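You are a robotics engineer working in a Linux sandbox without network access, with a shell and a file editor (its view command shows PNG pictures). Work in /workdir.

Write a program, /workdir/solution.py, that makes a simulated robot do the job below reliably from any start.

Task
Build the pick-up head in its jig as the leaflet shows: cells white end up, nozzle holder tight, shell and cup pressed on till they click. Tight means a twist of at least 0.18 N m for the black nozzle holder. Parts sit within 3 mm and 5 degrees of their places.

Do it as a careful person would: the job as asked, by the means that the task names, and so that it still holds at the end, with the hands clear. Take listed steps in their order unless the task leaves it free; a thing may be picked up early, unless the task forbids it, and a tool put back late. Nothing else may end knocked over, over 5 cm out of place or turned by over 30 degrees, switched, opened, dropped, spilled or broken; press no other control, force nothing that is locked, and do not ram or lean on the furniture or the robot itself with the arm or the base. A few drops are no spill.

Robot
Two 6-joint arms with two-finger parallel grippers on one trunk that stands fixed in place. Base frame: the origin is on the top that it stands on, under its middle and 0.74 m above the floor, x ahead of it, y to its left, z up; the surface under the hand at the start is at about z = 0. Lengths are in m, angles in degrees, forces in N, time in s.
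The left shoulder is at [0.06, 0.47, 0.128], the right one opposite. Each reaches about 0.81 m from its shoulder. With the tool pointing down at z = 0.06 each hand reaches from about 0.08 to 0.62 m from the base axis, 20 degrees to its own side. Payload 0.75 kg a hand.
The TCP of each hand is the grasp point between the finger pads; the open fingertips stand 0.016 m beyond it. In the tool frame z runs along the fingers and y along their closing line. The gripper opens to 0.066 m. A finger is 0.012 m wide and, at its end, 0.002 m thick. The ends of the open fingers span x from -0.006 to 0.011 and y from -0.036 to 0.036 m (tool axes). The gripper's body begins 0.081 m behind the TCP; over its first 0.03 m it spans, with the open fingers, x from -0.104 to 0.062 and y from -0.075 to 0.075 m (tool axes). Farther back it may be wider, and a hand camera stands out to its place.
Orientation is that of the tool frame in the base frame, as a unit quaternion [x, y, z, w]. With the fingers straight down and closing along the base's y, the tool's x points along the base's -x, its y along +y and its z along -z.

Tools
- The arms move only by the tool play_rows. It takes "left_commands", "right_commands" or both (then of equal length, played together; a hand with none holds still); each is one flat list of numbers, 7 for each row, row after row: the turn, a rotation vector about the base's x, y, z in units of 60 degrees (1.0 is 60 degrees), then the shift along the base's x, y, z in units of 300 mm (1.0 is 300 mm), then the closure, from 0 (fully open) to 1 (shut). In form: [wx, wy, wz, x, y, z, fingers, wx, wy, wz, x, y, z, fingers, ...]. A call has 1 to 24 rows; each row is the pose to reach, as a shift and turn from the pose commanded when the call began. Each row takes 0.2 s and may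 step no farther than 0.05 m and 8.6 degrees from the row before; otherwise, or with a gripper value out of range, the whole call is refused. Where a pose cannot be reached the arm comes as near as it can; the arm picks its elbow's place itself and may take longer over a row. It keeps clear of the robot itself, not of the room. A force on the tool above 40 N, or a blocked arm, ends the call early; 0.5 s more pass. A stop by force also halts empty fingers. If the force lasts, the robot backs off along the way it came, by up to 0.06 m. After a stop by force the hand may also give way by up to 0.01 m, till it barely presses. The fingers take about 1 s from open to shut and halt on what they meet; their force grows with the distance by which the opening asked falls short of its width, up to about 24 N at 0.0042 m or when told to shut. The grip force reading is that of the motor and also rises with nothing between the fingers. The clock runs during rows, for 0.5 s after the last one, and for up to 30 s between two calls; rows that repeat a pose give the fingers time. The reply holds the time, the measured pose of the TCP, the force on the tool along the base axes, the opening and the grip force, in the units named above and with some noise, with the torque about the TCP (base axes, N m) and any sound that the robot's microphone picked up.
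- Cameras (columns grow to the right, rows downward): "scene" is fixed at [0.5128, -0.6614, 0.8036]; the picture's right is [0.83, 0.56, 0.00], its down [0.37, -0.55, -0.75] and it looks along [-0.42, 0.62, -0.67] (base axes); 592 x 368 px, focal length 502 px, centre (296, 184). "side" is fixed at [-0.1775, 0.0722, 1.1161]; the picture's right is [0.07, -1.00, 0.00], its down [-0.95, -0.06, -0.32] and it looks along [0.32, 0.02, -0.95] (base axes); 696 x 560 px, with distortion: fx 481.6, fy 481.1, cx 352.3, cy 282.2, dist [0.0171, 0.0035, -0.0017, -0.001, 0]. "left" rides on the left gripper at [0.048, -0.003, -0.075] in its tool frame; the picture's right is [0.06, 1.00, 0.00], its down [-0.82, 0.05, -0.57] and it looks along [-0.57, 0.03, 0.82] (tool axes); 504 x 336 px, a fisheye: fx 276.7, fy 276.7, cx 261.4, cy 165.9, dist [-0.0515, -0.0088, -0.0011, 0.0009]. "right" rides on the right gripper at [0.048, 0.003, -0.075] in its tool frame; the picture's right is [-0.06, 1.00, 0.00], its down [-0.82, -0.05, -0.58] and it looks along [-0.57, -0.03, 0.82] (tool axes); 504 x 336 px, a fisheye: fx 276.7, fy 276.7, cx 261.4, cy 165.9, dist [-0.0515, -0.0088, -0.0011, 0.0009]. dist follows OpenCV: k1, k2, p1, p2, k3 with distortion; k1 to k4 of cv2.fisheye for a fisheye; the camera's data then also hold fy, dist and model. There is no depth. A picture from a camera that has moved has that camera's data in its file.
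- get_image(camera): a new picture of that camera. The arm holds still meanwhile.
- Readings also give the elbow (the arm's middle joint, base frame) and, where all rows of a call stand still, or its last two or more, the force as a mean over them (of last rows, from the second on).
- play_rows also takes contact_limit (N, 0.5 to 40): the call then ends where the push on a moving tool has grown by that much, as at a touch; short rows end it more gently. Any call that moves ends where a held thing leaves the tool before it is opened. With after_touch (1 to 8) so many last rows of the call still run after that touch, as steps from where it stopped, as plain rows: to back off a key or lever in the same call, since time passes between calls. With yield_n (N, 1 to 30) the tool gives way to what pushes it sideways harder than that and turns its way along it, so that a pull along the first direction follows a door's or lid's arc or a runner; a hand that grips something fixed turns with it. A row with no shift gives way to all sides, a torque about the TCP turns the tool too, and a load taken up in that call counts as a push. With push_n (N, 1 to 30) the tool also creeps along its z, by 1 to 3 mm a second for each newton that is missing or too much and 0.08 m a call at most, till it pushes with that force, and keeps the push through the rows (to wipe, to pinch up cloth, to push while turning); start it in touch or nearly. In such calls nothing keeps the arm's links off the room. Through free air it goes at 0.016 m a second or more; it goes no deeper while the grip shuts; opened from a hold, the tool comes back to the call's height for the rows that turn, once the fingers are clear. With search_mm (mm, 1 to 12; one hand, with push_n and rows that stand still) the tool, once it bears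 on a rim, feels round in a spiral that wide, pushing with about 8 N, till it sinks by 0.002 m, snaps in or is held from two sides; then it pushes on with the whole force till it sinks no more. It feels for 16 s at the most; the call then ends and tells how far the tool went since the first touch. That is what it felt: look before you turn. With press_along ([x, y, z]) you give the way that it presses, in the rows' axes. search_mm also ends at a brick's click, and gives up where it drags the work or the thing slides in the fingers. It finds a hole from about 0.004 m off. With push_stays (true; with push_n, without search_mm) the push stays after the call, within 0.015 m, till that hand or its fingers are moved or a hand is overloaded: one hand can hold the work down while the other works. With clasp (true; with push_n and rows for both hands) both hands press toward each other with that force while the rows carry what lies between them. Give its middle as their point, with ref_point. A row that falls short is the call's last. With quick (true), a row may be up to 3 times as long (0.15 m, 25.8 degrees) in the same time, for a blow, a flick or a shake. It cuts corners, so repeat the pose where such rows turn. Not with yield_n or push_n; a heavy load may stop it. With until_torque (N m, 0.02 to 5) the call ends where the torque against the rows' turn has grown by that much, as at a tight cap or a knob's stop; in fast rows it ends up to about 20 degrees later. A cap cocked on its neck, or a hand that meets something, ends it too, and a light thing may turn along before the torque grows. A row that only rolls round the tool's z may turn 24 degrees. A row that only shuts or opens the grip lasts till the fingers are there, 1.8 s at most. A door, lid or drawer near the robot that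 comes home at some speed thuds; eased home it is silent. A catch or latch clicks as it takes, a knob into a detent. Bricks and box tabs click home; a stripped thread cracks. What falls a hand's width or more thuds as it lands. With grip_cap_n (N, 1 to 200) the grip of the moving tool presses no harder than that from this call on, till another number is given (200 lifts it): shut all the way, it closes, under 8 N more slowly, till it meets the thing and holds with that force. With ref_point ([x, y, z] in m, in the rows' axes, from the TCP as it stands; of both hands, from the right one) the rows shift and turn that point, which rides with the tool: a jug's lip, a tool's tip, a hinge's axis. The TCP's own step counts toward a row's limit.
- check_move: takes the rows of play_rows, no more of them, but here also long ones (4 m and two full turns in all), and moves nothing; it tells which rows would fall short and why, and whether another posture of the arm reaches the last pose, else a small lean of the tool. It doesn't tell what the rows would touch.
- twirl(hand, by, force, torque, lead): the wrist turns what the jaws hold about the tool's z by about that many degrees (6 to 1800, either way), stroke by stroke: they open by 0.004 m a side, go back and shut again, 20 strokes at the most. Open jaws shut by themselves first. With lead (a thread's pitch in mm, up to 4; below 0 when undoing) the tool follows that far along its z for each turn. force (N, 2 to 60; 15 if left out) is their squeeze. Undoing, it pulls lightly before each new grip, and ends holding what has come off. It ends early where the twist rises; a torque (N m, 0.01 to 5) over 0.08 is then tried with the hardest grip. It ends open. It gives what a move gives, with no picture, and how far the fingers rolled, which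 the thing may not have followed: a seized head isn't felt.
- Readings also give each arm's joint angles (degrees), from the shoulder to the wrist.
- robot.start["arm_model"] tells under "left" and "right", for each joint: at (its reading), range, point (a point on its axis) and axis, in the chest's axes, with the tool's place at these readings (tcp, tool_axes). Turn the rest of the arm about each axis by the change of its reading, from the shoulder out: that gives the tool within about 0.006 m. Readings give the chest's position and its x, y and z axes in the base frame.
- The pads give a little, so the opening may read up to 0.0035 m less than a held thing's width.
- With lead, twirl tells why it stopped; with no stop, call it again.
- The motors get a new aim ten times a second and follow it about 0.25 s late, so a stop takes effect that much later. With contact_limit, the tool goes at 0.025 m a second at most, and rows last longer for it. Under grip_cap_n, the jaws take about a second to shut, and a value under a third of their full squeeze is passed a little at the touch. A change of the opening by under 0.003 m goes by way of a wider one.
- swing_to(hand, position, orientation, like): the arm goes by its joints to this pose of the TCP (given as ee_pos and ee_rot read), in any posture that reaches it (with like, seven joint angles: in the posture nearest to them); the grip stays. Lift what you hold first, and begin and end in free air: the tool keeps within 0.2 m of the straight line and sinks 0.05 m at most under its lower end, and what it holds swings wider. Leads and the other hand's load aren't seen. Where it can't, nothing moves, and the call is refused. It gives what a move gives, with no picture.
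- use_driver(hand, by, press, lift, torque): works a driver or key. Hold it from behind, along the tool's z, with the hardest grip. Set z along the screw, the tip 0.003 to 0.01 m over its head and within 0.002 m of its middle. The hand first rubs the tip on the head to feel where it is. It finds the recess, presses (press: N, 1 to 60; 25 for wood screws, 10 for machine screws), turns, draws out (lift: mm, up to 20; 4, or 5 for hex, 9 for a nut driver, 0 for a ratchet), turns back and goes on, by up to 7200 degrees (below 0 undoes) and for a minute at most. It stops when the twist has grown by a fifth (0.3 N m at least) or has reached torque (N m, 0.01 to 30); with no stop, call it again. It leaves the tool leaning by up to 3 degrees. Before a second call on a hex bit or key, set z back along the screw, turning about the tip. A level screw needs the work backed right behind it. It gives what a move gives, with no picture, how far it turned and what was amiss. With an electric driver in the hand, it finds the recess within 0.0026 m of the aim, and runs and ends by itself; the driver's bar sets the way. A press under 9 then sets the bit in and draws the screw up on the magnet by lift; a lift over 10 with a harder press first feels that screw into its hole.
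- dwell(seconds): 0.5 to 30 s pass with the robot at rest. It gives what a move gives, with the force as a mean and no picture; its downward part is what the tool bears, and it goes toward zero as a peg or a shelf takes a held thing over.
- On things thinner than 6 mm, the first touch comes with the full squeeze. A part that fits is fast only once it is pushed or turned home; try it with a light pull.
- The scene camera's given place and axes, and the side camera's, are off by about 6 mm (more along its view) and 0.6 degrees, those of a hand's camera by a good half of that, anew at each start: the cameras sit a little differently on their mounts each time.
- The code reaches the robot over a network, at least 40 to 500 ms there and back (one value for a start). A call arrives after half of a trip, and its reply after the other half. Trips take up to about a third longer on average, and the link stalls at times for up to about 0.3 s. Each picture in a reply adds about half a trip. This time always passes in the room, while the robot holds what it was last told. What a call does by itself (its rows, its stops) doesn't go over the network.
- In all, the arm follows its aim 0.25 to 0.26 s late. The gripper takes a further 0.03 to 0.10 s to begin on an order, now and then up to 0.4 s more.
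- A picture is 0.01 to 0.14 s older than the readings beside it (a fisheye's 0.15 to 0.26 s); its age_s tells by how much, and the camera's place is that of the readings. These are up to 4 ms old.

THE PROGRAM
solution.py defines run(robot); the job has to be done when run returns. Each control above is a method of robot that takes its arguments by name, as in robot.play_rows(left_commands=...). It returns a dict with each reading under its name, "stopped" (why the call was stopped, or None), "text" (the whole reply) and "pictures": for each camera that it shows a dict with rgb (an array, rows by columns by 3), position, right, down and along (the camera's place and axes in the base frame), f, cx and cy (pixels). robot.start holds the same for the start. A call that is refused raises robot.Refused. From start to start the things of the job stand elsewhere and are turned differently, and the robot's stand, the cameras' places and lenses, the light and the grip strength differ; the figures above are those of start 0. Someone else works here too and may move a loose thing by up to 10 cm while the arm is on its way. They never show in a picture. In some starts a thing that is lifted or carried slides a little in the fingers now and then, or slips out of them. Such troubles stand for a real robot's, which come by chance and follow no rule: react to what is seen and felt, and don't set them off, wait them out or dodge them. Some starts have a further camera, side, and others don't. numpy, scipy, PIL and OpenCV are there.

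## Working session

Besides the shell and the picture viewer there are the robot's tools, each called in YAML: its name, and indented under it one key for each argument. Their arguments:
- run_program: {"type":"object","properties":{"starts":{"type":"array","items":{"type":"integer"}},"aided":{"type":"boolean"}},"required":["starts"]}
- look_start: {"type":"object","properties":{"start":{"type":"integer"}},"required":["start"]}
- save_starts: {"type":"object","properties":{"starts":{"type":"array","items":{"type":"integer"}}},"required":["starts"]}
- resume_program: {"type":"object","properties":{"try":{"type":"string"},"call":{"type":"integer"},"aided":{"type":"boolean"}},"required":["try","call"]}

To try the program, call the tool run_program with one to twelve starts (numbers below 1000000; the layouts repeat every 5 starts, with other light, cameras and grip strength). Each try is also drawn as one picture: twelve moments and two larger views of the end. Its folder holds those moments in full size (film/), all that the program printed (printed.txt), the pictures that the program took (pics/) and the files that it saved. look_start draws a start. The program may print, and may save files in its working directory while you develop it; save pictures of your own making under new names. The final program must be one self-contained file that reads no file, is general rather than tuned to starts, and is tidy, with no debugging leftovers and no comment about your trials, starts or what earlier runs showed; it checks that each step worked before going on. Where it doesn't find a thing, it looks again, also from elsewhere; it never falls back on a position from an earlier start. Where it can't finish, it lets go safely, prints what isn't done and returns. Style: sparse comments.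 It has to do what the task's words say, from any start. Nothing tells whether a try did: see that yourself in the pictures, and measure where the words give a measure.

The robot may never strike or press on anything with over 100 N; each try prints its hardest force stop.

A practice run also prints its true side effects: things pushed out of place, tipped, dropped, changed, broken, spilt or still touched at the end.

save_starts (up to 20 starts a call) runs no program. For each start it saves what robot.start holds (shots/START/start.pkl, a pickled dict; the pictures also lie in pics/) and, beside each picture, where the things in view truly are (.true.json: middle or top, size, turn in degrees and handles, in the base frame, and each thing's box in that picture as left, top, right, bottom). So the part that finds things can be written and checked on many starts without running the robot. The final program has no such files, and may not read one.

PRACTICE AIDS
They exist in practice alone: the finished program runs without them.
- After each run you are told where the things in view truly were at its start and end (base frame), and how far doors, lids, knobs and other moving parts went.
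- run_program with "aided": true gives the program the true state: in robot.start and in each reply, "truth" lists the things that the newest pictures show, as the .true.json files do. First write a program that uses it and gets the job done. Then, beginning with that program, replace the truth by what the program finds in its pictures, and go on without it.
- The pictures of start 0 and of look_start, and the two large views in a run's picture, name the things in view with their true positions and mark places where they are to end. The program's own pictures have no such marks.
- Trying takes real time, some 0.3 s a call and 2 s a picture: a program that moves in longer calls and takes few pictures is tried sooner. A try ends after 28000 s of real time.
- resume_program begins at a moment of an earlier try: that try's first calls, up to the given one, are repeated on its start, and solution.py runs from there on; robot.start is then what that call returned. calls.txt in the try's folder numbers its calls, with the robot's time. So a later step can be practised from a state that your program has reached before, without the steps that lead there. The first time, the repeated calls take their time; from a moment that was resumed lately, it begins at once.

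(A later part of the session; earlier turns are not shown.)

```bash
cd /workdir && cat src/g_job.py src/f_room.py src/z_dev.py x_all.py x_ring.py
```

```text
STATIONS = [(0.22, 0.24, 180), (0.1, 0.27, -90), (0.12, 0.22, -90), (0.13, 0.15, -90), (0.14, 0.06, -90)]
ALL_ROUND = np.arange(0, 360, 5) * DEG


class Bench:
    """Knows where the things are, and gets the hands from place to place among them."""

    def __init__(self, robot):
        self.room = Room()
        self.arms = [Arm(robot, "left"), Arm(robot, "right")]
        self.jig, self.plate, self.rack, self.rest = map(Body, ("jig", "end plate", "rack", "rest"))
        self.parts = [Body(kind) for kind in ("cell", "cell", "pump", "shell", "filter", "seal ring", "nozzle holder", "cup")]
        cell, other_cell, pump, self.shell, self.filter, self.ring, self.holder, self.cup = self.parts
        self.map = Map(self.arms, [self.jig, self.plate, self.rack, self.rest] + self.parts)
        racked = [(b, frame([0.045 * i - 0.0675, 0, 0.004])) for i, b in enumerate((self.filter, pump, cell, other_cell))]
        self.groups = [[(self.jig, np.eye(4)), (self.plate, frame(UP * 0.008))], [(self.rack, np.eye(4))] + racked,
                       [(self.ring, frame(UP * 0.012)), (self.rest, np.eye(4))]]
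        self.groups += [[(b, np.eye(4))] for b in (self.shell, self.holder, self.cup)]

    def look(self, arm):
        return self.map.observe(arm.picture())

    def sees(self, arm, body):
        return (self.look(arm).match.get(body) or 0) >= 0.45

    def others(self, part):
        return [b for b in self.map.known if b is not part and b.holder is None]

    def headroom(self, arm, pose):
        """How far a pose has to be raised to pass over everything that stands on the bench."""
        X, r = hand_balls(pose, arm.opening)
        if arm.load:
            ends = apply(pose @ arm.load.place, [0 * UP, arm.load.height * UP])
            X, r = np.vstack([X, ends]), np.r_[r, 0.005, 0.005]
        tops = [b.middle[2] + b.height / 2 + 0.02 - 1.5 * (np.linalg.norm((X - b.middle)[:, :2], axis=1) - r - 0.05).clip(0)
                for b in self.others(None)]
        return max(0, (np.max(tops + [0.085 + 0 * r], 0) + r - X[:, 2]).max())

    def overhead(self, arm, q):
        pose = arm.true_pose(q)
        lifts = np.linspace(self.headroom(arm, pose), 0, 6)
        return next((p for p in (tucked(arm, raised(pose, h), q) for h in lifts) if p is not None), q)

    def travel(self, arm, goal, stay_up=False):
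        """Up, across and down to a pose, round the mast where it is in the way."""
        self.map.refresh()
        end = tucked(arm, goal)
        if end is None:
            raise Trouble(f"the {arm.name} arm cannot reach {goal[:3, 3].round(3)}")
        aside = arm.joints_for(pointing_down([0.17, 0.15 * arm.side, 0.16], -arm.side * 70 * DEG))
        routes = []
        for keys in ([arm.q, end], [arm.q, np.r_[aside[:5], arm.q[5]], np.r_[aside[:5], end[5]], end]):
            across = [self.overhead(arm, q) for q in [arm.q] + [q for a, b in zip(keys, keys[1:]) for q in arm.line(a, b, 0.03)]]
            worst = max(self.room.crowding(arm.true_pose(q), arm.opening) for q in across)
            routes.append((max(worst, 0.3) + 0.01 * len(across), across))
            if worst < 0.3:
                break
        across = min(routes, key=lambda r: r[0])[1]
        down = [] if stay_up else arm.line(across[-1], end, 0.012)
        arm.follow(arm.line(arm.q, across[0], 0.015) + across[1:] + down, 0.25)
        self.map.refresh()

    def station(self, arm, x, y, facing, z=0.24):
        self.travel(arm, pointing_down([x, y * arm.side, z], facing * arm.side * DEG))

    def park(self, arm):
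        self.station(arm, 0.28, 0.38, -30, 0.28)

    def parked(self, arm):
        return np.linalg.norm(arm.pose[:3, 3] - [0.28, 0.38 * arm.side, 0.28]) < 0.06

    def engage(self, arm):
        """Gets the other arm out of this one's way."""
        for other in self.arms:
            if other is not arm and not self.parked(other):
                self.park(other)

    def enter(self, view, group, stances=(np.eye(4),), yaws=None):
        """Puts a group into the map if the view shows it."""
        body, offset = group[0]
        if yaws is None:
            yaws = ALL_ROUND[:1 if body.kind in ROUND else 18 if body is self.shell else None]
        score, pose = self.map.discover(view, group, stances, yaws, lambda spots: self.room.behind(spots) < 0.01)
        if score < 0.45:
            return False
        rows = self.map.hand_rows(view.arm, view.q, pose[:3, 3]) * np.array([1, 1, 0, 0, 0, 1])[:, None]
        self.map.put(body, pose @ offset, spread(6, 0.1, 0.1, 4), rows)
        for part, place in group[1:]:
            self.map.put_on(part, body, inv(offset) @ place, spread(0.4, 0.1, 0.03 if part is self.plate else 0.4, 0.7))
        for part, _ in group:
            view.match[part] = part is self.rest or self.map.track(view, part)
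        if (view.match[body] or 0) < 0.45:
            for part, _ in group:
                self.map.forget(part)
        return body.place is not None

    def enter_missing(self, view):
        for group in self.groups:
            if group[0][0].place is None:
                self.enter(view, group)

    def survey(self):
        for arm in self.arms:
            x, y, z = arm.pose[:3, 3]
            if z < 0.27:
                arm.glide(frame([min(x, 0.32), y, 0.28], arm.pose[:3, :3]))
            self.park(arm)
        seen = []
        for arm in self.arms:
            views = []
            for station in STATIONS:
                self.station(arm, *station)
                views.append(arm.picture())
            self.park(arm)
            arm.calibrate(views)
            for view in views:
                self.enter_missing(self.map.observe(view))
            seen += views
        for view in seen:
            self.map.refresh(view)
        self.room.find_leaflet(seen, self.map.known)
        for body in self.map.known:
            if self.room.behind(body.pose[:3, 3]) > 0.01:
                self.map.forget(body)
        for view in seen:
            self.enter_missing(view)

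    def spot(self, view, part):
        """Seeks a part all over a view."""
        return any(self.enter(view, group) for group in self.groups if any(b is part for b, _ in group))

    def seek(self, part):
        for arm in self.arms:
            self.engage(arm)
            for station in STATIONS:
                self.station(arm, *station)
                if self.spot(self.look(arm), part):
                    return
        raise Trouble(f"the {part.kind} is nowhere to be seen")


# Balls (x, y, z, radius) for the hand behind its fingers, the robot's leaning mast and the arms' feet.
HAND = np.array([[-85, 0, -105, 26], [-50, 0, -100, 24], [48, 0, -85, 15], [0, 0, -110, 36],
                 [0, 58, -97, 20], [0, -58, -97, 20]]) * MM
TRUNK = np.array([[0, 0, 0.012, 0.046], [0, 0, 0.05, 0.034]]
                 + [[0.02 - 0.32 * z, 0, z, 0.018] for z in np.arange(0.06, 0.5, 0.015)]
                 + [[x, y, z, r] for y in (-0.47, 0.47) for x, z, r in
                    ((0.06, 0.03, 0.065), (0.06, 0.12, 0.05), (0.06, 0.19, 0.03), (-0.07, 0.02, 0.05))])
LEAFLET_WIDTH = 0.42


def hand_balls(pose, opening):
    z = np.array([16, 8, 0, -8, -16, -30, -45, -65])
    back, front = np.interp(z, [-40, 16], [-21, -2]), np.interp(z, [-40, 16], [21, 10])
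    thick = np.interp(z, [-45, 16], [30, 2])
    fingers = [np.c_[x * MM, s * (y * MM + opening / 2), z * MM, 0 * z]
               for x in (back, (back + front) / 2, front) for y in (0 * z, thick) for s in (-1, 1)]
    balls = np.vstack(fingers + [HAND])
    return apply(pose, balls[:, :3]), balls[:, 3]


class Room:
    """What the hands must keep clear of: the robot's trunk and the leaflets that lean at the back of the bench."""

    def __init__(self):
        self.rows = np.arange(-0.34, 0.345, 0.005)
        self.foot = np.full(len(self.rows), 0.34)

    def find_leaflet(self, views, bodies):
        """Lays a straight sheet over as much of what looks like paper as it can."""
        columns = np.arange(0.15, 0.46, 0.005)
        spots = np.stack(np.meshgrid(columns, self.rows, [0.0]), -1)[:, :, 0]
        seen = [(view.sees(view.project(spots)) & ~hidden(view.pose[:3, 3], spots, bodies))
                / np.linalg.norm(spots - view.pose[:3, 3], axis=-1) ** 4 for view in views]
        votes = sum(s * contrast(view.sample(view.tones, view.project(spots)), WHITE, TABLE) for s, view in zip(seen, views))
        behind = np.cumsum((votes / (sum(seen) + 20))[:, ::-1], 1)[:, ::-1]
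        sheets = []
        for middle in self.rows[::2]:
            rows = np.flatnonzero(abs(self.rows - middle) < LEAFLET_WIDTH / 2)
            for slant in np.arange(-0.25, 0.26, 0.05):
                feet = columns[:, None] + slant * (self.rows[rows] - middle)
                scores = behind[rows, np.searchsorted(columns, feet).clip(0, len(columns) - 1)].sum(1)
                sheets.append((scores.max(), columns[scores.argmax()], middle, slant))
        _, x, middle, slant = max(sheets)
        beyond = (abs(self.rows - middle) - LEAFLET_WIDTH / 2 - 0.02).clip(0)
        self.foot = np.minimum(x - 0.015 + slant * (self.rows - middle) + 3 * beyond, 0.34)

    def behind(self, X):
        """How far points lie behind the leaflet's face."""
        return (X[..., 0] - np.interp(X[..., 1], self.rows, self.foot) - 0.52 * X[..., 2]) * 0.89

    def crowding(self, pose, opening, bodies=()):
        """Zero for a hand with room all round, about one where it comes close to touching something."""
        X, r = hand_balls(pose, opening)
        trunk = (np.linalg.norm(X[:, None] - TRUNK[:, :3], axis=-1) - TRUNK[:, 3] - r[:, None]).min()
        leaflet = -(self.behind(X) + r).max()
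        wanted = 0.007 + r * 0.4
        lacks = [(0.03 - trunk) / 0.015, (0.015 - leaflet) / 0.015, (0.4 * r - X[:, 2] + r).max() / 0.004]
        lacks += [((wanted - b.distance(X) + r) / wanted).max() for b in bodies if np.linalg.norm(b.middle - pose[:3, 3]) < 0.17 + b.radius]
        return (np.clip(lacks, 0, None) ** 2).sum()


def hidden(eye, spots, bodies):
    """Which spots lie behind one of the bodies."""
    to = (spots - eye).reshape(-1, 3)
    depth = np.min([s.cast(apply(inv(b.pose), eye), unit(to) @ b.pose[:3, :3])[0] for b in bodies for s in b.solids]
                   + [np.full(len(to), np.inf)], 0)
    return (depth < np.linalg.norm(to, axis=1)).reshape(spots.shape[:-1])


def elbow_out(q):
    """How far the upper arm sticks out beyond the arm's own foot, where a wall may be."""
    return (0.025 - 0.3 * np.sin(q[1])) * np.sin(q[0]) + 0.045 * abs(np.cos(q[0])) - 0.112


def swung(pose, point, turn):
    return frame(point, rot(turn)) @ frame(-point) @ pose


def raised(pose, height):
    return frame(UP * height) @ pose


def pointing_down(point, yaw):
    return frame(point, rot(UP * yaw) @ DOWN)


def tucked(arm, pose, near=None):
    """Joint readings for a pose, with the hand leaning outward as far as it takes to keep the elbow in."""
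    axis = unit(np.cross(UP, pose[:3, 3] - arm.shoulder))
    for lean in np.arange(0, 50, 2) * DEG:
        q = arm.joints_for(swung(pose, pose[:3, 3], axis * lean), near)
        if q is None or elbow_out(q) < 0:
            return q


import pickle, time
np.set_printoptions(suppress=True, precision=2, linewidth=200)
U6 = np.array([MM] * 3 + [DEG] * 3)
LOG = []
def overlay(view, bodies, s=2):
    im = cv2.resize(view.rgb[:, :, ::-1], None, fx=s, fy=s, interpolation=cv2.INTER_CUBIC)
    for b in bodies:
        if np.linalg.norm(b.middle - view.pose[:3, 3]) > 0.45: continue
        E = Edges(view, b, bodies)
        if not len(E): continue
        q, n, wt = E.measure(b.pose, 2); uv = view.project(E.placed(b.pose)[0]); r = abs(((uv - q) * n).sum(1))
        for p, a, c in zip(uv, wt, r): cv2.circle(im, tuple(np.round((p + .5) * s - .5).astype(int)), 1, (0, 0, 255) if a == 0 else (0, 255, 0) if c < .7 else (0, 255, 255), -1)
    return im
class Tap:
    def __init__(s, r): s.r = r; s.start = r.start; s.Refused = r.Refused
    def __getattr__(s, name):
        def call(**k):
            out = getattr(s.r, name)(**k); LOG.append((name, k, out)); return out
        return call

OUT = []
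def say(*a):
    OUT.append(' '.join(str(x) for x in a)); open('say.txt', 'w').write('\n'.join(OUT) + '\n')
_look = Job.look
def look(self, arm, *a, **k):
    before = arm.pose
    v = _look(self, arm, *a, **k); n = sum(l[0] == 'get_image' for l in LOG)
    cv2.imwrite(f'o{n:03d}.jpg', overlay(v, self.map.known))
    say(f' look{n} c{len(LOG)}', gap(arm.pose, before) / U6, ' '.join(f'{b.kind[:4]}:{m:.2f}' for b, m in v.match.items() if m is not None), '' if not arm.load else f'held {arm.load.place[:3, 3] / MM} {arm.load.place[:2, 2] / DEG}')
    return v
Job.look = look
def tail(r):
    return str(r['stopped']) + ' | ' + ' / '.join(l for l in r['text'].split('\n') if not l.startswith(('left_', 'right_', 'chest', 't:', 'left joints', 'right joints')))
import io, base64
STATE = None
class _P(pickle.Pickler):
    def persistent_id(s, o):
        if isinstance(o, Tap): return 'robot'
        if isinstance(o, View): return 'none'
        if isinstance(o, type) and o.__name__ in ('Job', 'Arm', 'Map', 'Body', 'Room', 'Seat'): return o.__name__
        if isinstance(o, list):
            for k, v in SHAPES.items():
                if o is v: return 'S' + k
def checkpoint(job, name):
    for a in job.arms: a.reply = {k: v for k, v in a.reply.items() if k != 'pictures'}
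    _P(open(f'state_{name}.pkl', 'wb')).dump(job); say('== checkpoint', name, 'call', len(LOG), 't', LOG[-1][2].get('t') if LOG else 0)
def restore(tap):
    class U(pickle.Unpickler):
        def persistent_load(s, i): return tap if i == 'robot' else None if i == 'none' else globals()[i] if i in ('Job', 'Arm', 'Map', 'Body', 'Room', 'Seat') else SHAPES[i[1:]]
    return U(io.BytesIO(base64.b64decode(STATE))).load()
def truth(name):
    for n, k, o in LOG[::-1]:
        if n == 'get_image': return [(t['centre'], t['tilt']) for t in o.get('truth', []) if name in t['name']]
def run(robot):
    tap = Tap(robot)
    try:
        if STATE: job = restore(tap)
        else:
            job = Job(tap); job.survey()
        job.build()
        print('done')
    except Trouble as e:
        print('TROUBLE', e); say('TROUBLE', e)
        for arm in job.arms: arm.picture()
    finally: pickle.dump((robot.start, LOG), open('log.pkl', 'wb'))
def run(robot):
    tap = Tap(robot)
    try:
        job = restore(tap); arm = job.arms[0]
        for a in job.arms:
            a.read(robot.start); T = a.forward(a.q)[0]
            a.read(a.call('swing_to', hand=a.name, position=T[:3, 3].tolist(), orientation=Rotation.from_matrix(T[:3, :3]).as_quat().tolist())); a.aim = T
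        job.map.put_on(job.ring, job.shell, frame(UP * 0.06), spread(1, 1, 1, 1))
        job.groups[2] = job.groups[2][1:]
        say(job.settle(arm, job.ring))
        job.map.put_on(job.ring, job.shell, job.seats[job.ring].place, spread(0.15, 0.2, 0.1, 0.3)); job.to_do.pop(0)
        job.build()
    except Trouble as e:
        print('TROUBLE', e); say('TROUBLE', e)
    finally: pickle.dump((robot.start, LOG), open('log.pkl', 'wb'))
```

```bash
cd /workdir && cat src/e_map.py src/a_geom.py src/b_shapes.py
```

```text
def spread(shift, lift, tilt, turn):
    """Standard deviations of a nudge, from mm and degrees."""
    return np.array([shift * MM, shift * MM, lift * MM, tilt * DEG, tilt * DEG, turn * DEG])


SLACK = spread(0.8, 0.8, 0.25, 0.25)
JITTER = spread(0.15, 0.15, 0.07, 0.07)
ARM_ERRORS = np.r_[np.full(6, 3 * DEG), np.full(3, 2.5 * MM), SLACK]
ROUND = ("rest", "cell", "pump", "filter", "seal ring", "nozzle holder", "cup")
Fit = namedtuple("Fit", "share edges info pull")


class Body:
    """A thing of the job; place is its pose on the bench or, while it is held, in the hand."""

    def __init__(self, kind, place=None):
        self.kind, self.solids, self.place = kind, SHAPES[kind], place
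        self.holder = self.slot = None
        self.fitted = False
        self.height = max(s.z1 for s in self.solids)
        self.radius = max(np.hypot(*(s.half + abs(s.at))) + max(s.r, s.radius(s.z1)) for s in self.solids)
        self.pose = place

    @property
    def middle(self):
        return apply(self.pose, UP * self.height / 2)

    def distance(self, X):
        X = apply(inv(self.pose), X)
        return np.min([s.distance(X) for s in self.solids], 0)

    def leeway(self, along, across):
        """The doubt that comes of sliding, by so many mm, along the bench or the pads and across them."""
        if self.holder is None:
            return np.diag(spread(along, across, across, along) ** 2)
        root = lever(self.place[:3, 3]) * [along * MM, across * MM, along * MM, across * 2 * DEG, along * 1.5 * DEG, across * 2 * DEG]
        return root @ root.T


class Map:
    """A Kalman filter over the poses of the bodies and the errors of the arms."""

    def __init__(self, arms, bodies):
        self.arms, self.bodies = arms, bodies
        for i, arm in enumerate(arms):
            arm.slot, arm.last_look = np.arange(15) + 15 * i, arm.q
        for i, body in enumerate(bodies):
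            body.slot = np.arange(6) + 15 * len(arms) + 6 * i
        self.P = np.diag(np.r_[np.tile(ARM_ERRORS, len(arms)), np.zeros(6 * len(bodies))] ** 2)
        self.random = np.random.default_rng(0)

    @property
    def known(self):
        return [b for b in self.bodies if b.place is not None]

    def refresh(self, view=None):
        for body in self.known:
            hand = body.holder
            body.pose = body.place if hand is None else hand.true_pose(view.q if view and view.arm is hand else hand.q) @ body.place
        if view:
            view.pose = view.arm.true_pose(view.q) @ view.arm.mount

    def hand_rows(self, arm, q, point):
        """How a point that rides on the hand is nudged by the state."""
        T, J = arm.forward(q + arm.offsets)
        G = np.zeros((6, len(self.P)))
        G[:, arm.slot] = lever(point - T[:3, 3]) @ np.c_[J, np.eye(6)[:, :3], np.eye(6)]
        return G

    def body_rows(self, body, point):
        G = np.zeros((6, len(self.P)))
        G[:, body.slot] = lever(point - body.pose[:3, 3])
        return G

    def put(self, body, place, sigma, rows=None, holder=None):
        """Sets a body down anew; rows tell how its pose hangs on the rest of the state."""
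        body.place, body.holder = place, holder
        rows = np.zeros((6, len(self.P))) if rows is None else rows
        cross = rows @ self.P
        own = cross @ rows.T + np.diag(sigma ** 2)
        self.P[body.slot], self.P[:, body.slot] = cross, cross.T
        self.P[np.ix_(body.slot, body.slot)] = own
        self.refresh()

    def put_on(self, body, parent, offset, sigma):
        pose = parent.pose @ offset
        self.put(body, pose, sigma, self.body_rows(parent, pose[:3, 3]))

    def loosen(self, body, along, across):
        self.P[np.ix_(body.slot, body.slot)] += body.leeway(along, across)

    def forget(self, body):
        body.place = body.holder = None

    def nudge(self, d, view):
        for arm in self.arms:
            e = d[arm.slot]
            arm.offsets, arm.shift, arm.slack = arm.offsets + e[:6], arm.shift + e[6:9], arm.slack + e[9:]
        for body in self.known:
            body.place = nudged(body.place, d[body.slot])
        self.refresh(view)

    def enter(self, view):
        """Lets the arm's slack wander as far as it has moved, and places the view."""
        arm = view.arm
        kept = np.exp(-np.linalg.norm((view.q - arm.last_look) * [1, 1, 1, 1, 1, 0.5]) / (70 * DEG))
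        slot, arm.last_look, arm.slack = arm.slot[9:], view.q, arm.slack * kept
        self.P[slot] *= kept
        self.P[:, slot] *= kept
        self.P[slot, slot] += (1 - kept ** 2) * SLACK ** 2 + JITTER ** 2
        arm.mask_fingers(view)
        self.refresh(view)

    def seen_rows(self, view, body):
        """How the state nudges a body as this camera sees it."""
        origin = body.pose[:3, 3]
        G = self.body_rows(body, origin)
        if body.holder is view.arm:
            return np.kron(np.eye(2), view.arm.true_pose(view.q)[:3, :3]) @ G
        return G - self.hand_rows(view.arm, view.q, origin)

    def best_guess(self, view, body, doubt, others=()):
        """The nudge, among those that the doubt allows, that lays the body's edges best on the picture."""
        edges = Edges(view, body, self.known + list(others), 4.0)
        if len(edges) < 6:
            return np.zeros(6), None
        values, vectors = np.linalg.eigh(doubt)
        root = vectors * np.sqrt(values.clip(0))
        X, t = edges.placed(body.pose)
        blur = np.sqrt(((view.slopes(X, view.normals(X, t)[1], body.pose[:3, 3]) @ root) ** 2).sum(1).mean())
        best, reach, count = np.zeros(6), 1.6, int(np.clip(25 * blur ** 2, 40, 2000))
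        while True:
            trials = best + reach * np.vstack([np.zeros(6), self.random.normal(size=(count, 6))])
            scores = edges.agreement(body.pose, trials @ root.T, float(np.clip(blur * reach / 4, 1.6, 3)))
            k = (scores - 0.004 * (trials ** 2).sum(1)).argmax()
            best, reach, count = trials[k], reach / 3, 150
            if blur * reach < 0.6:
                return root @ best, scores[k]

    def fit(self, view, body, doubt):
        """Fits a body to a view, within the doubt about its pose. Gives None if too little of it shows."""
        d, score = self.best_guess(view, body, doubt)
        if score is None:
            return None
        if score < 0.25:
            return Fit(0.0, 0, None, None)
        expected = body.pose
        for width in (3.0, 2.0, 2.0):
            body.pose = nudged(expected, d)
            edges = Edges(view, body, self.known)
            body.pose = expected
            if len(edges) < 10:
                return None
            target, n, merit = edges.measure(nudged(expected, d), width)
            # Blur and shade move all the edges of a solid in or out by a part of a pixel.
            swell = (edges.source[:, None] == np.arange(len(body.solids))) * edges.outward[:, None]
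            grown = np.zeros(len(body.solids))
            for _ in range(3):
                pose = nudged(expected, d)
                X = edges.placed(pose)[0]
                miss = ((target - view.project(X)) * n).sum(1)
                J = view.slopes(X, n, pose[:3, 3])
                weight = merit / (1 + ((miss - swell @ grown) / (0.3 * width)) ** 2) * min(3.0, 120 / len(edges))
                K = np.c_[J, swell]
                A, b = K.T @ (K * weight[:, None]), K.T @ (weight * (miss + J @ d))
                own = np.linalg.inv(A[6:, 6:] + np.eye(len(grown)) / 0.4 ** 2)
                info, pull = A[:6, :6] - A[:6, 6:] @ own @ A[6:, :6], b[:6] - A[:6, 6:] @ own @ b[6:]
                gain = np.linalg.inv(np.eye(6) + info @ doubt)
                d = doubt @ gain @ pull
                grown = own @ (b[6:] - A[6:, :6] @ d)
        share = ((merit > 0) & (abs(miss - swell @ grown) < 1)).mean()
        return Fit(share if d @ gain @ pull < 45 else min(share, 0.4), len(edges), gain @ info, gain @ pull)

    def track(self, view, body):
        """Corrects the map by one body in a view. Gives the share of its edges that match."""
        G = self.seen_rows(view, body)
        fit = self.fit(view, body, G @ self.P @ G.T)
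        if fit is None:
            return None
        if fit.share < 0.8:
            wider = self.P.copy()
            wider[np.ix_(body.slot, body.slot)] += body.leeway(3.0, 0.3)
            moved = self.fit(view, body, G @ wider @ G.T)
            if moved and moved.edges > 20 and moved.share > max(fit.share + 0.15, 0.6):
                fit, self.P = moved, wider
        if fit.share >= 0.45:
            cross = self.P @ G.T
            self.P = self.P - cross @ fit.info @ cross.T
            self.P = (self.P + self.P.T) / 2
            self.nudge(cross @ fit.pull, view)
        return fit.share

    def observe(self, view):
        """Updates the map from all that a view shows; view.match tells how well each body was seen."""
        self.enter(view)
        view.match = {}
        eye = view.pose[:3, 3]
        near = [b for b in self.known if np.linalg.norm(b.middle - eye) < 0.42 and b.holder in (None, view.arm) and b.kind != "rest"]
        for body in sorted(near, key=lambda b: (b.holder is None, -b.radius / np.linalg.norm(b.middle - eye))):
            if body.holder is None:
                self.loosen(body, 0.05, 0.005)
            view.match[body] = self.track(view, body)
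        return view

    def choose(self, view, body, parent, guesses):
        """Tries places of a body on a parent, each with its doubt, and keeps the one that the view shows."""
        merits = []
        for place, sigma in guesses:
            self.put_on(body, parent, place, sigma)
            self.refresh(view)
            G = self.seen_rows(view, body)
            fit = self.fit(view, body, G @ self.P @ G.T)
            merits.append(fit.share * fit.edges / (fit.edges + 10) if fit else 0)
        say('  merits', np.array(merits))
        self.put_on(body, parent, *guesses[np.argmax(merits)])
        self.refresh(view)
        if (self.track(view, body) or 0) < 0.5:
            self.forget(body)
        return body.place is not None

    def discover(self, view, group, stances, yaws, allowed):
        """Seeks a group of bodies, given with their offsets, all over a view. Gives a score and a pose."""
        self.refresh(view)
        found = []
        for stance in stances:
            stand_ins = [Body(b.kind, stance @ offset) for b, offset in group]
            for pose in candidates(view, stand_ins, yaws, allowed):
                scores = []
                for stand_in in stand_ins:
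                    stand_in.pose = pose @ stand_in.place
                for stand_in in stand_ins:
                    if stand_in.kind != "rest":
                        scores.append(self.best_guess(view, stand_in, np.diag(spread(3, 3, 1, 3) ** 2), stand_ins)[1])
                if scores[0] is not None:
                    found.append((np.mean([0.3 if s is None else s for s in scores]), pose @ stance))
        return max(found, key=lambda f: f[0], default=(0, None))


def surface(bodies, margin=0.009):
    """Points on the bodies and on the table round them, as seen from above and sorted by material."""
    reach = max(np.linalg.norm(b.middle[:2]) + max(b.radius, b.height / 2) for b in bodies) + margin
    steps = np.arange(-reach, reach, 0.0015)
    grid = np.stack(np.meshgrid(steps, steps, [0.0]), -1).reshape(-1, 3)
    eye = 5 * UP
    rays = unit(grid - eye)
    depth, material = -eye[2] / rays[:, 2], np.zeros(len(grid), int)
    for body in bodies:
        for solid in body.solids:
            d = solid.cast(apply(inv(body.pose), eye), rays @ body.pose[:3, :3])[0]
            material[d < depth], depth = solid.material, np.minimum(d, depth)
    X = eye + rays * depth[:, None]
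    outside = cv2.distanceTransform((material == 0).reshape(len(steps), -1).astype(np.uint8), cv2.DIST_L2, 3).ravel() * 0.0015
    wanted = (material > 0) | (abs(outside - 0.8 * margin) < 0.2 * margin)
    groups = [np.flatnonzero(wanted & (material == m)) for m in sorted(set(material), key=lambda m: m == 0)]
    return [(X[g[np.linspace(0, len(g) - 1, 23).astype(int)]], material[g[0]]) for g in groups if len(g) > 4]


def candidates(view, bodies, yaws, allowed, count=4):
    """The places on the table where bodies that are posed about the origin look most like what the view shows."""
    groups = surface(bodies)
    pitch = 0.005 if len(bodies) > 1 else 0.003
    spots = np.stack(np.meshgrid(np.arange(-0.14, 0.37, pitch), np.arange(-0.43, 0.43, pitch), [0.0]), -1)[:, :, 0]
    points = np.vstack([np.c_[X, np.full(len(X), m)] for X, m in groups if m])
    key = points[np.linalg.norm(points[:, :2], axis=1).argmin()]
    uv, eye = view.project(spots + UP * key[2]), view.pose[:3, 3]
    alike = np.max([likeness(view.sample(view.tones, uv), m) for _, m in groups if m], 0)
    spots = spots[(alike > 0.15) & view.sees(uv) & allowed(spots) & (np.linalg.norm(spots - eye, axis=-1) < 1.5 * eye[2])]
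    poses = np.c_[np.repeat(spots, len(yaws), 0), np.tile(yaws, len(spots))]
    score = np.zeros(len(poses))
    for part, size in ((slice(0, 23, 6), 3000), (slice(None), 300)):
        score[:] = 0
        for X, material in groups if len(poses) else []:
            c, s = np.cos(poses[:, 3:]), np.sin(poses[:, 3:])
            x, y, z = X[part].T
            uv = view.project(poses[:, None, :3] + np.stack([c * x - s * y, s * x + c * y, z + 0 * c], -1))
            seen = view.sees(uv)
            score += np.log(((likeness(view.sample(view.tones, uv), material) * seen).sum(1) + 0.02 * len(x))
                            / (seen.sum(1) + 0.2 * len(x))) / len(groups)
        order = np.argsort(-score)[:size]
        poses, score = poses[order], score[order]
    picked = []
    for pose in poses[score > np.log(0.2)]:
        if len(picked) < count and all(np.linalg.norm(pose[:2] - p[:2]) > 0.012 or abs(wrap(pose[3] - p[3])) > 0.6 for p in picked):
            picked.append(pose)
    return [standing(x, y, yaw) for x, y, _, yaw in picked]
"""Builds the pick-up head: cells, pump, shell, filter, seal ring, nozzle holder and cup.

The parts are tracked as solid models in the hand cameras. Every picture refines a map of the
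parts and a model of how far each hand truly is from its readings.
"""
import re
from collections import namedtuple

import cv2
import numpy as np
from scipy.spatial.transform import Rotation

MM = 0.001
DEG = np.pi / 180
UP = np.array([0.0, 0.0, 1.0])


def skew(v):
    return np.array([[0, -v[2], v[1]], [v[2], 0, -v[0]], [-v[1], v[0], 0]])


def rot(w):
    angle = np.linalg.norm(w)
    if angle < 1e-12:
        return np.eye(3)
    k = skew(np.asarray(w) / angle)
    return np.eye(3) + np.sin(angle) * k + (1 - np.cos(angle)) * k @ k


def rotvec(R):
    return Rotation.from_matrix(R).as_rotvec()


def unit(v):
    return v / (np.linalg.norm(v, axis=-1, keepdims=True) + 1e-12)


def wrap(angle, period=2 * np.pi):
    return (angle + period / 2) % period - period / 2


def frame(p=(0, 0, 0), R=np.eye(3)):
    T = np.eye(4)
    T[:3, :3], T[:3, 3] = R, p
    return T


def inv(T):
    return frame(-T[:3, :3].T @ T[:3, 3], T[:3, :3].T)


def apply(T, X):
    return np.asarray(X) @ T[:3, :3].T + T[:3, 3]


def nudged(T, d):
    """T shifted by d[:3] and turned about its own origin by d[3:], in the outer axes."""
    return frame(T[:3, 3] + d[:3], rot(d[3:]) @ T[:3, :3])


def gap(A, B):
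    """The nudge that takes B to A."""
    return np.r_[A[:3, 3] - B[:3, 3], rotvec(A[:3, :3] @ B[:3, :3].T)]


def lever(r):
    """Maps a nudge to the nudge that it gives a point r away."""
    M = np.eye(6)
    M[:3, 3:] = -skew(r)
    return M


def standing(x, y, yaw=0.0, z=0.0):
    return frame([x, y, z], rot(UP * yaw))


def heading(T):
    return np.arctan2(T[1, 0], T[0, 0])


# Colours under the light that gives the table its colour here.
COLOURS = dict(table=(168, 138, 112), steel=(112, 109, 105), grey=(122, 119, 116), blue=(40, 60, 96),
               hole=(14, 13, 13), white=(178, 171, 165), purple=(78, 38, 118), black=(36, 34, 31),
               yellow=(172, 147, 52), green=(45, 115, 60), red=(140, 47, 30), brass=(150, 108, 28),
               mirror=(70, 70, 75), bore=(50, 46, 42))
MATERIALS = list(COLOURS)


def tone(rgb):
    """Log brightness and two log colour ratios."""
    v = np.log(np.asarray(rgb, np.float32) + 10)
    return np.stack([v.mean(-1), v[..., 0] - v[..., 1], v[..., 2] - v[..., 1]], -1)


PLAIN_TABLE = tone((165, 138, 115))
TABLE, WHITE, BLACK, MIRROR = (MATERIALS.index(m) for m in ("table", "white", "black", "mirror"))
TONES = tone(list(COLOURS.values()))
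SPREADS = np.c_[np.full(len(TONES), 0.4), np.repeat(0.06 + 0.17 * np.hypot(*TONES[:, 1:].T)[:, None], 2, 1)]
SPREADS[[MATERIALS.index(m) for m in ("steel", "bore")], 0] = 0.6
SPREADS[[MATERIALS.index(m) for m in ("hole", "black", "bore")], 1:] = 0.12
SPREADS[TABLE] = 0.5, 0.075, 0.075
SPREADS[MIRROR] = 1.5, 1, 1


class Solid:
    """An upright prism or cone with a rounded rectangle for its section; sizes are given in mm."""

    def __init__(self, material, z0, z1, r, r_top=None, half=(0, 0), at=(0, 0), bore=0, sunk=False):
        self.material = MATERIALS.index(material)
        self.z0, self.z1, self.r = z0 * MM, z1 * MM, r * MM
        self.slope = 0.0 if r_top is None else (r_top - r) / (z1 - z0)
        self.half, self.at = np.array(half) * MM, np.array(at) * MM
        self.bore, self.flat = bore * MM, z1 - z0 < 0.3
        self.rims = (self.z1,) if self.flat or sunk else (self.z1, self.z0)
        a = np.linspace(0, 2 * np.pi, 24 if r else 4, endpoint=False)
        n = np.c_[np.cos(a), np.sin(a)]
        self.normals = np.vstack([np.c_[n, np.full(len(n), -self.slope)], UP, -UP])
        self.limits = np.r_[n @ self.at + abs(n) @ self.half + self.r - self.slope * self.z0, self.z1, -self.z0]
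        self.middle = np.r_[self.at, (self.z0 + self.z1) / 2]
        self.reach = np.hypot(np.hypot(*self.half) + max(self.r, self.radius(self.z1)), (self.z1 - self.z0) / 2)

    def radius(self, z):
        return self.r + self.slope * (z - self.z0)

    def distance(self, X):
        side = np.linalg.norm((abs(X[..., :2] - self.at) - self.half).clip(0), axis=-1) - self.radius(X[..., 2].clip(self.z0, self.z1))
        end = np.maximum(self.z0 - X[..., 2], X[..., 2] - self.z1)
        return np.hypot(side.clip(0), end.clip(0)) + np.maximum(side, end).clip(None, 0)

    def cast(self, eye, rays):
        """Distance along each ray to this solid, and whether it meets an end face."""
        depth, on_end = np.full(len(rays), np.inf), np.zeros(len(rays), bool)
        to = self.middle - eye
        near = np.flatnonzero(to @ to - (rays @ to) ** 2 < self.reach ** 2 * 1.05)
        if len(near):
            rate = rays[near] @ self.normals.T
            t = (self.limits - self.normals @ eye) / np.where(abs(rate) < 1e-9, 1e-9, rate)
            enter, leave = np.where(rate < -1e-9, t, -np.inf), np.where(rate < -1e-9, np.inf, t).min(1)
            first = enter.max(1)
            inside = [np.hypot(*(eye + rays[near] * t[:, None])[:, :2].T) < self.bore for t in (first, leave.clip(-9, 9))]
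            depth[near] = np.where((first < leave) & (first > 0) & ~(inside[0] & inside[1]), first, np.inf)
            on_end[near] = enter.argmax(1) >= len(self.normals) - 2
        return depth, on_end

    def edges(self, eye, step):
        """Points and tangents along the rims and along the outline seen from the eye."""
        signs = np.array([[1, 1], [-1, 1], [-1, -1], [1, -1]])
        spine, normal = [], []
        arcs = int(self.radius(self.middle[2]) * np.pi / 2 / step + 0.7)
        for k in range(4):
            a, b = signs[k - 1] * self.half, signs[k] * self.half
            count = int(np.linalg.norm(b - a) / step)
            spine += [a + (b - a) * ((np.arange(count) + 0.5) / max(count, 1))[:, None], np.tile(b, (arcs, 1))]
            normal += [np.full(count, k), k + (np.arange(arcs) + 0.5) / max(arcs, 1)]
        spine, a = np.vstack(spine) + self.at, np.concatenate(normal) * np.pi / 2
        n = np.c_[np.cos(a), np.sin(a)]
        rims = [(self.radius(z), z) for z in self.rims] + [(self.bore, z) for z in self.rims if self.bore]
        points = [np.c_[spine + n * r, np.full(len(n), z)] for r, z in rims]
        tangents = [np.c_[-n[:, 1], n[:, 0], 0 * a]] * len(rims)
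        count = int((self.z1 - self.z0) / step)
        if count:
            a = (np.arange(180) + 0.5) * 2 * DEG
            n = np.c_[np.cos(a), np.sin(a)]
            spine = self.at + np.sign(n) * self.half
            facing = ((eye[:2] - spine) * n).sum(1) > self.radius(eye[2])
            z = self.z0 + (self.z1 - self.z0) * (np.arange(count) + 0.5) / count
            for i in np.flatnonzero(facing != np.roll(facing, 1)):
                points.append(np.c_[spine[i] + n[i] * self.radius(z)[:, None], z])
                tangents.append(np.tile(unit(np.r_[n[i] * self.slope, 1]), (count, 1)))
        return np.vstack(points), np.vstack(tangents)


SHAPES = {
    "jig": [Solid("steel", 0, 8, 0, half=(49.6, 59.6), sunk=True)]
    + [Solid("blue", 8, 16.2, 0, half=(4.85, 17.9), at=(s * 28.45, 0)) for s in (-1, 1)]
    + [Solid("blue", 8, 16.2, 0, half=(17.9, 4.85), at=(0, s * 28.45)) for s in (-1, 1)],
    "end plate": [Solid("grey", 0, 13, 4.5, half=(18.5, 18.5), sunk=True), Solid("grey", 13, 19.2, 0, half=(20.2, 20.2), sunk=True),
                  Solid("hole", 19.2, 19.25, 7.26, at=(9.6, 9.5)), Solid("hole", 19.2, 19.25, 7.26, at=(9.6, -9.5)),
                  Solid("hole", 19.2, 19.25, 8.0, at=(-9.4, 0))],
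    "rack": [Solid("blue", 0, 13, 0, half=(90, 19.9))],
    "rest": [Solid("blue", 0, 4, 27), Solid("blue", 4, 12, 14), Solid("blue", 12, 16, 9)],
    "cell": [Solid("purple", 0, 39.5, 7.1), Solid("white", 39.5, 49.2, 7.1)],
    "pump": [Solid("mirror", 0, 26.6, 7.7), Solid("black", 26.6, 46, 7.7), Solid("black", 46, 52, 2.5)],
    "shell": [Solid("white", 0, 56.1, 4.5, half=(18.4, 18.4)), Solid("white", 56.1, 70, 12.3), Solid("bore", 70, 70.05, 7.2)],
    "filter": [Solid("yellow", 0, 24, 7)],
    "seal ring": [Solid("green", 0, 5, 17.8, bore=12.8)],
    "nozzle holder": [Solid("black", 0, 22, 16.2), Solid("black", 22, 44.2, 8.6, 7.2), Solid("brass", 44.2, 51, 3.3)],
    "cup": [Solid("red", 0, 9.2, 7.1), Solid("red", 9.2, 18, 7.1, 8.4)],
}
```

```bash
cd /workdir && cat src/c_view.py; cat show.sh; ls runs | tail -8; ls runs/032_start0 runs/032_start0/* | head -80
```

```text
class View:
    """One picture, its lens and the pose of its camera."""

    def __init__(self, picture):
        self.rgb = picture["rgb"]
        axes = np.array([picture["right"], picture["down"], picture["along"]], float).T
        self.pose = frame(picture["position"], Rotation.from_matrix(axes).as_matrix())
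        self.focal = np.array([picture["f"], picture.get("fy", picture["f"])])
        self.centre = np.array([picture["cx"], picture["cy"]])
        self.k = np.r_[picture.get("dist", []), np.zeros(5)]
        self.fisheye = picture.get("model") == "fisheye"
        self.smooth = cv2.GaussianBlur(self.rgb.astype(np.float32), (0, 0), 0.7)
        self.clear = np.zeros(self.rgb.shape[:2], np.uint8)
        self.clear[3:-3, 3:-3] = 1
        if self.fisheye:
            rows, cols = np.indices(self.clear.shape)
            self.clear[np.hypot(cols - self.centre[0], rows - self.centre[1]) > 0.93 * self.focal[0]] = 0
        self.tones = tone(self.smooth)
        self.tones -= self.table_cast().astype(np.float32)

    def table_cast(self):
        """How the table's tone in this picture differs from the usual one."""
        off = self.tones[::4, ::4][self.clear[::4, ::4] > 0] - PLAIN_TABLE
        cast = np.zeros(3)
        for width in (0.2, 0.12, 0.07, 0.05):
            near = (np.hypot(*(off - cast)[:, 1:].T) < width) & (abs(off[:, 0]) < 0.6)
            if near.sum() > 50:
                cast = np.median(off[near], 0)
        return cast

    def pixels(self, X):
        """Pixels of points given in the camera's axes."""
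        k = self.k
        if self.fisheye:
            r = np.hypot(X[..., 0], X[..., 1]) + 1e-12
            t = np.minimum(np.arctan2(r, X[..., 2]), 1.4)
            s = t * t
            bent = t * (1 + s * (k[0] + s * (k[1] + s * (k[2] + s * k[3]))))
            return X[..., :2] * (bent / r)[..., None] * self.focal + self.centre
        x, y = np.moveaxis(X[..., :2] / np.maximum(X[..., 2:], 1e-3), -1, 0)
        s = np.minimum(x * x + y * y, 2)
        g = 1 + s * (k[0] + s * (k[1] + s * k[4]))
        bent = [x * g + 2 * k[2] * x * y + k[3] * (s + 2 * x * x), y * g + k[2] * (s + 2 * y * y) + 2 * k[3] * x * y]
        return np.stack(bent, -1) * self.focal + self.centre

    def project(self, X):
        return self.pixels(apply(inv(self.pose), X))

    def rays(self, uv):
        aim = (np.asarray(uv, float) - self.centre) / self.focal
        m = aim
        for _ in range(6):
            t = np.linalg.norm(m, axis=-1, keepdims=True) + 1e-12
            X = np.concatenate([m * np.sin(t) / t, np.cos(t)] if self.fisheye else [m, np.ones_like(t)], -1)
            m = m + aim - (self.pixels(X) - self.centre) / self.focal
        return unit(X) @ self.pose[:3, :3].T

    def ground(self, uv, z):
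        ray, eye = self.rays(uv), self.pose[:3, 3]
        return eye + ray * ((z - eye[2]) / np.minimum(ray[..., 2], -1e-3))[..., None]

    @staticmethod
    def sample(image, uv, mode=cv2.INTER_LINEAR):
        if not uv.size:
            return np.zeros(uv.shape[:-1] + image.shape[2:], image.dtype)
        count = uv.size // 2
        grid = np.resize(np.clip(uv, -9, 9999).astype(np.float32), (count // 256 + 1, 256, 2))
        values = cv2.remap(image, grid, None, mode).reshape((-1,) + image.shape[2:])
        return values[:count].reshape(uv.shape[:-1] + image.shape[2:])

    def sees(self, uv):
        return self.sample(self.clear, uv, cv2.INTER_NEAREST) > 0

    def normals(self, X, tangents):
        uv = self.project(X)
        t = unit(self.project(X + 1e-4 * tangents) - uv)
        return uv, np.stack([-t[..., 1], t[..., 0]], -1)

    def slopes(self, X, normals, origin):
        """How far each point goes along its normal in the picture for a nudge about the origin."""
        uv = self.project(X)
        g = np.stack([((self.project(X + 1e-5 * e) - uv) * normals).sum(1) / 1e-5 for e in np.eye(3)], 1)
        return np.c_[g, np.cross(X - origin, g)]


def likeness(tones, material):
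    return np.exp(-0.5 * (((tones - TONES[material]) / SPREADS[material]) ** 2).sum(-1) - 2.0 * (material == MIRROR))


def contrast(tones, inner, outer):
    """From 1 where the tones are those of the inner material to -1 where they are the outer one's."""
    a, b = likeness(tones, inner), likeness(tones, outer)
    return (a - b) / (a + b + 0.01)


def boundary(first, second, inner, outer):
    """How much the tones on the two sides of an edge look like these materials. Black is darker than anything."""
    plain = (contrast(first, inner, outer) - contrast(second, inner, outer)) / 2
    sign = (inner == BLACK) * 1.0 - (outer == BLACK)
    dark = likeness(np.where(sign[..., None] > 0, first, second), BLACK) ** 0.5
    return np.where(sign, np.maximum(plain, dark * (2 * sign * (second - first)[..., 0]).clip(-1, 0.8)), plain)


class Edges:
    """The visible edges of a body, with the materials that lie on their two sides."""

    def __init__(self, view, body, others=(), spacing=3.0):
        eye = view.pose[:3, 3]
        near = apply(inv(body.pose), eye)
        found = [s.edges(near, spacing * np.linalg.norm(s.middle - near) / view.focal[0]) for s in body.solids]
        self.view = view
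        self.local, self.tangents = (np.vstack(part) for part in zip(*found))
        self.source = np.concatenate([np.full(len(X), i) for i, (X, _) in enumerate(found)])
        self.inner = self.outer = self.outward = self.source
        self.keep(view.sees(view.project(self.placed(body.pose)[0])))
        X, t = self.placed(body.pose)
        uv, n = view.normals(X, t)
        rays = view.rays(np.vstack([uv - 1.8 * n, uv + 1.8 * n, uv]))
        solids = [(b, s) for b in [body] + [b for b in others if b is not body] for s in b.solids]
        depth, hit, on_end = np.full(len(rays), np.inf), np.full(len(rays), -1), np.zeros(len(rays), bool)
        for i, (b, solid) in enumerate(solids):
            d, end = solid.cast(apply(inv(b.pose), eye), rays @ b.pose[:3, :3])
            nearer = d < depth
            depth[nearer], hit[nearer], on_end[nearer] = d[nearer], i, end[nearer]
        depth, hit, on_end = (a.reshape(3, -1) for a in (depth, hit, on_end))
        self.inner, self.outer = np.array([s.material for _, s in solids] + [0])[hit[:2]]
        own = hit[:2] == self.source
        self.outward = own[0] * 1.0 - own[1]
        ahead = np.linalg.norm(X - eye, axis=1) - depth
        crease = (self.inner == WHITE) & own.all(0) & (on_end[0] != on_end[1])
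        distinct = (((TONES[self.inner] - TONES[self.outer]) / SPREADS[self.inner]) ** 2).sum(1) > 2
        distinct |= (self.inner == MIRROR) != (self.outer == MIRROR)
        self.keep(own.any(0) & (ahead[2] < 2 * MM) & (own | (ahead[:2] < 4 * MM)).all(0) & (distinct | crease))

    def __len__(self):
        return len(self.local)

    def keep(self, mask):
        for name in ("local", "tangents", "source", "inner", "outer", "outward"):
            setattr(self, name, getattr(self, name)[mask])

    def placed(self, pose):
        return apply(pose, self.local), self.tangents @ pose[:3, :3].T

    def agreement(self, pose, nudges, side=2.0):
        """How well the picture shows these edges for each nudge of the body's pose."""
        view = self.view
        R = Rotation.from_rotvec(nudges[:, 3:]).as_matrix() @ pose[:3, :3]
        X = self.local @ R.transpose(0, 2, 1) + (pose[:3, 3] + nudges[:, :3])[:, None]
        uv, n = view.normals(X, self.tangents @ R.transpose(0, 2, 1))
        match = boundary(*(view.sample(view.tones, uv + s * n) for s in (-side, side)), self.inner, self.outer)
        telling = self.inner != self.outer
        seen = view.sees(uv) & telling
        return (match * seen).sum(-1) / np.maximum(seen.sum(-1), 0.7 * telling.sum() + 2)

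    def measure(self, pose, width):
        """The best matching edge in the picture within width pixels: place, normal and weight."""
        view = self.view
        uv, n = view.normals(*self.placed(pose))
        s = np.arange(-width - 2, width + 2.01, 0.5)
        line = uv[:, None] + s[:, None] * n[:, None]
        rgb, tones = view.sample(view.smooth, line), view.sample(view.tones, line)
        inner, outer = self.inner[:, None], self.outer[:, None]
        same = likeness(tones, inner) ** 0.3
        match = np.where(inner == outer, 0.6 * same[:, :-8] * same[:, 8:], boundary(tones[:, :-8], tones[:, 8:], inner, outer))
        slope = np.linalg.norm(rgb[:, 2:] - rgb[:, :-2], axis=-1)
        a, b, c = slope[:, 2:-4], slope[:, 3:-3], slope[:, 4:-2]
        s, clear = s[4:-4], view.sees(line)
        merit = match.clip(0) * b / (b + 7) * (b >= a) * (b > c) * clear[:, :-8] * clear[:, 8:]
        pick = np.arange(len(uv)), (merit * np.exp(-0.5 * (s / width) ** 2)).argmax(1)
        a, b, c = a[pick], b[pick], c[pick]
        offset = s[pick[1]] + (0.25 * (a - c) / np.minimum(a - 2 * b + c, -1e-6)).clip(-0.25, 0.25)
        return uv + offset[:, None] * n, n, np.where(merit[pick] > 0.12, merit[pick], 0)


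#!/bin/bash
grep -v "sink\|look" runs/$1/say.txt | cut -c1-170 | sed 's/None |//g; s/  */ /g; s/\(\.[0-9][0-9]\)[0-9]\{4,\}/\1/g' | awk '/ step| roll/{l=$0;n++;next}{if(n){print l, "("n")"; n=0}; print}'
027_start0
028_start0
029_start0
029_start5
030_start0
031_start0
031_start1
032_start0
runs/032_start0/calls.txt
runs/032_start0/film.png
runs/032_start0/i004.jpg
runs/032_start0/i025.jpg
runs/032_start0/i053.jpg
runs/032_start0/i094.jpg
runs/032_start0/log.pkl
runs/032_start0/o001.jpg
runs/032_start0/o002.jpg
runs/032_start0/o003.jpg
runs/032_start0/o004.jpg
runs/032_start0/o005.jpg
runs/032_start0/o006.jpg
runs/032_start0/o007.jpg
runs/032_start0/o008.jpg
runs/032_start0/o009.jpg
runs/032_start0/o010.jpg
runs/032_start0/o011.jpg
runs/032_start0/o012.jpg
runs/032_start0/o013.jpg
runs/032_start0/o014.jpg
runs/032_start0/o015.jpg
runs/032_start0/o016.jpg
runs/032_start0/o017.jpg
runs/032_start0/o018.jpg
runs/032_start0/o019.jpg
runs/032_start0/o020.jpg
runs/032_start0/o021.jpg
runs/032_start0/o022.jpg
runs/032_start0/o023.jpg
runs/032_start0/o024.jpg
runs/032_start0/o025.jpg
runs/032_start0/o026.jpg
runs/032_start0/o027.jpg
runs/032_start0/o028.jpg
runs/032_start0/o029.jpg
runs/032_start0/o030.jpg
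runs/032_start0/o031.jpg
runs/032_start0/o032.jpg
runs/032_start0/o033.jpg
runs/032_start0/o034.jpg
runs/032_start0/o035.jpg
runs/032_start0/o036.jpg
runs/032_start0/o037.jpg
runs/032_start0/o038.jpg
runs/032_start0/o039.jpg
runs/032_start0/printed.txt
runs/032_start0/say.txt
runs/032_start0/solution.py
runs/032_start0/state_6.pkl
runs/032_start0/state_screw.pkl

runs/032_start0:
calls.txt
film
film.png
i004.jpg
i025.jpg
i053.jpg
i094.jpg
log.pkl
o001.jpg
o002.jpg
o003.jpg
o004.jpg
o005.jpg
o006.jpg
o007.jpg
o008.jpg
o009.jpg
o010.jpg
o011.jpg
o012.jpg
o013.jpg
o014.jpg
o015.jpg
o016.jpg
o017.jpg
o018.jpg
o019.jpg
```

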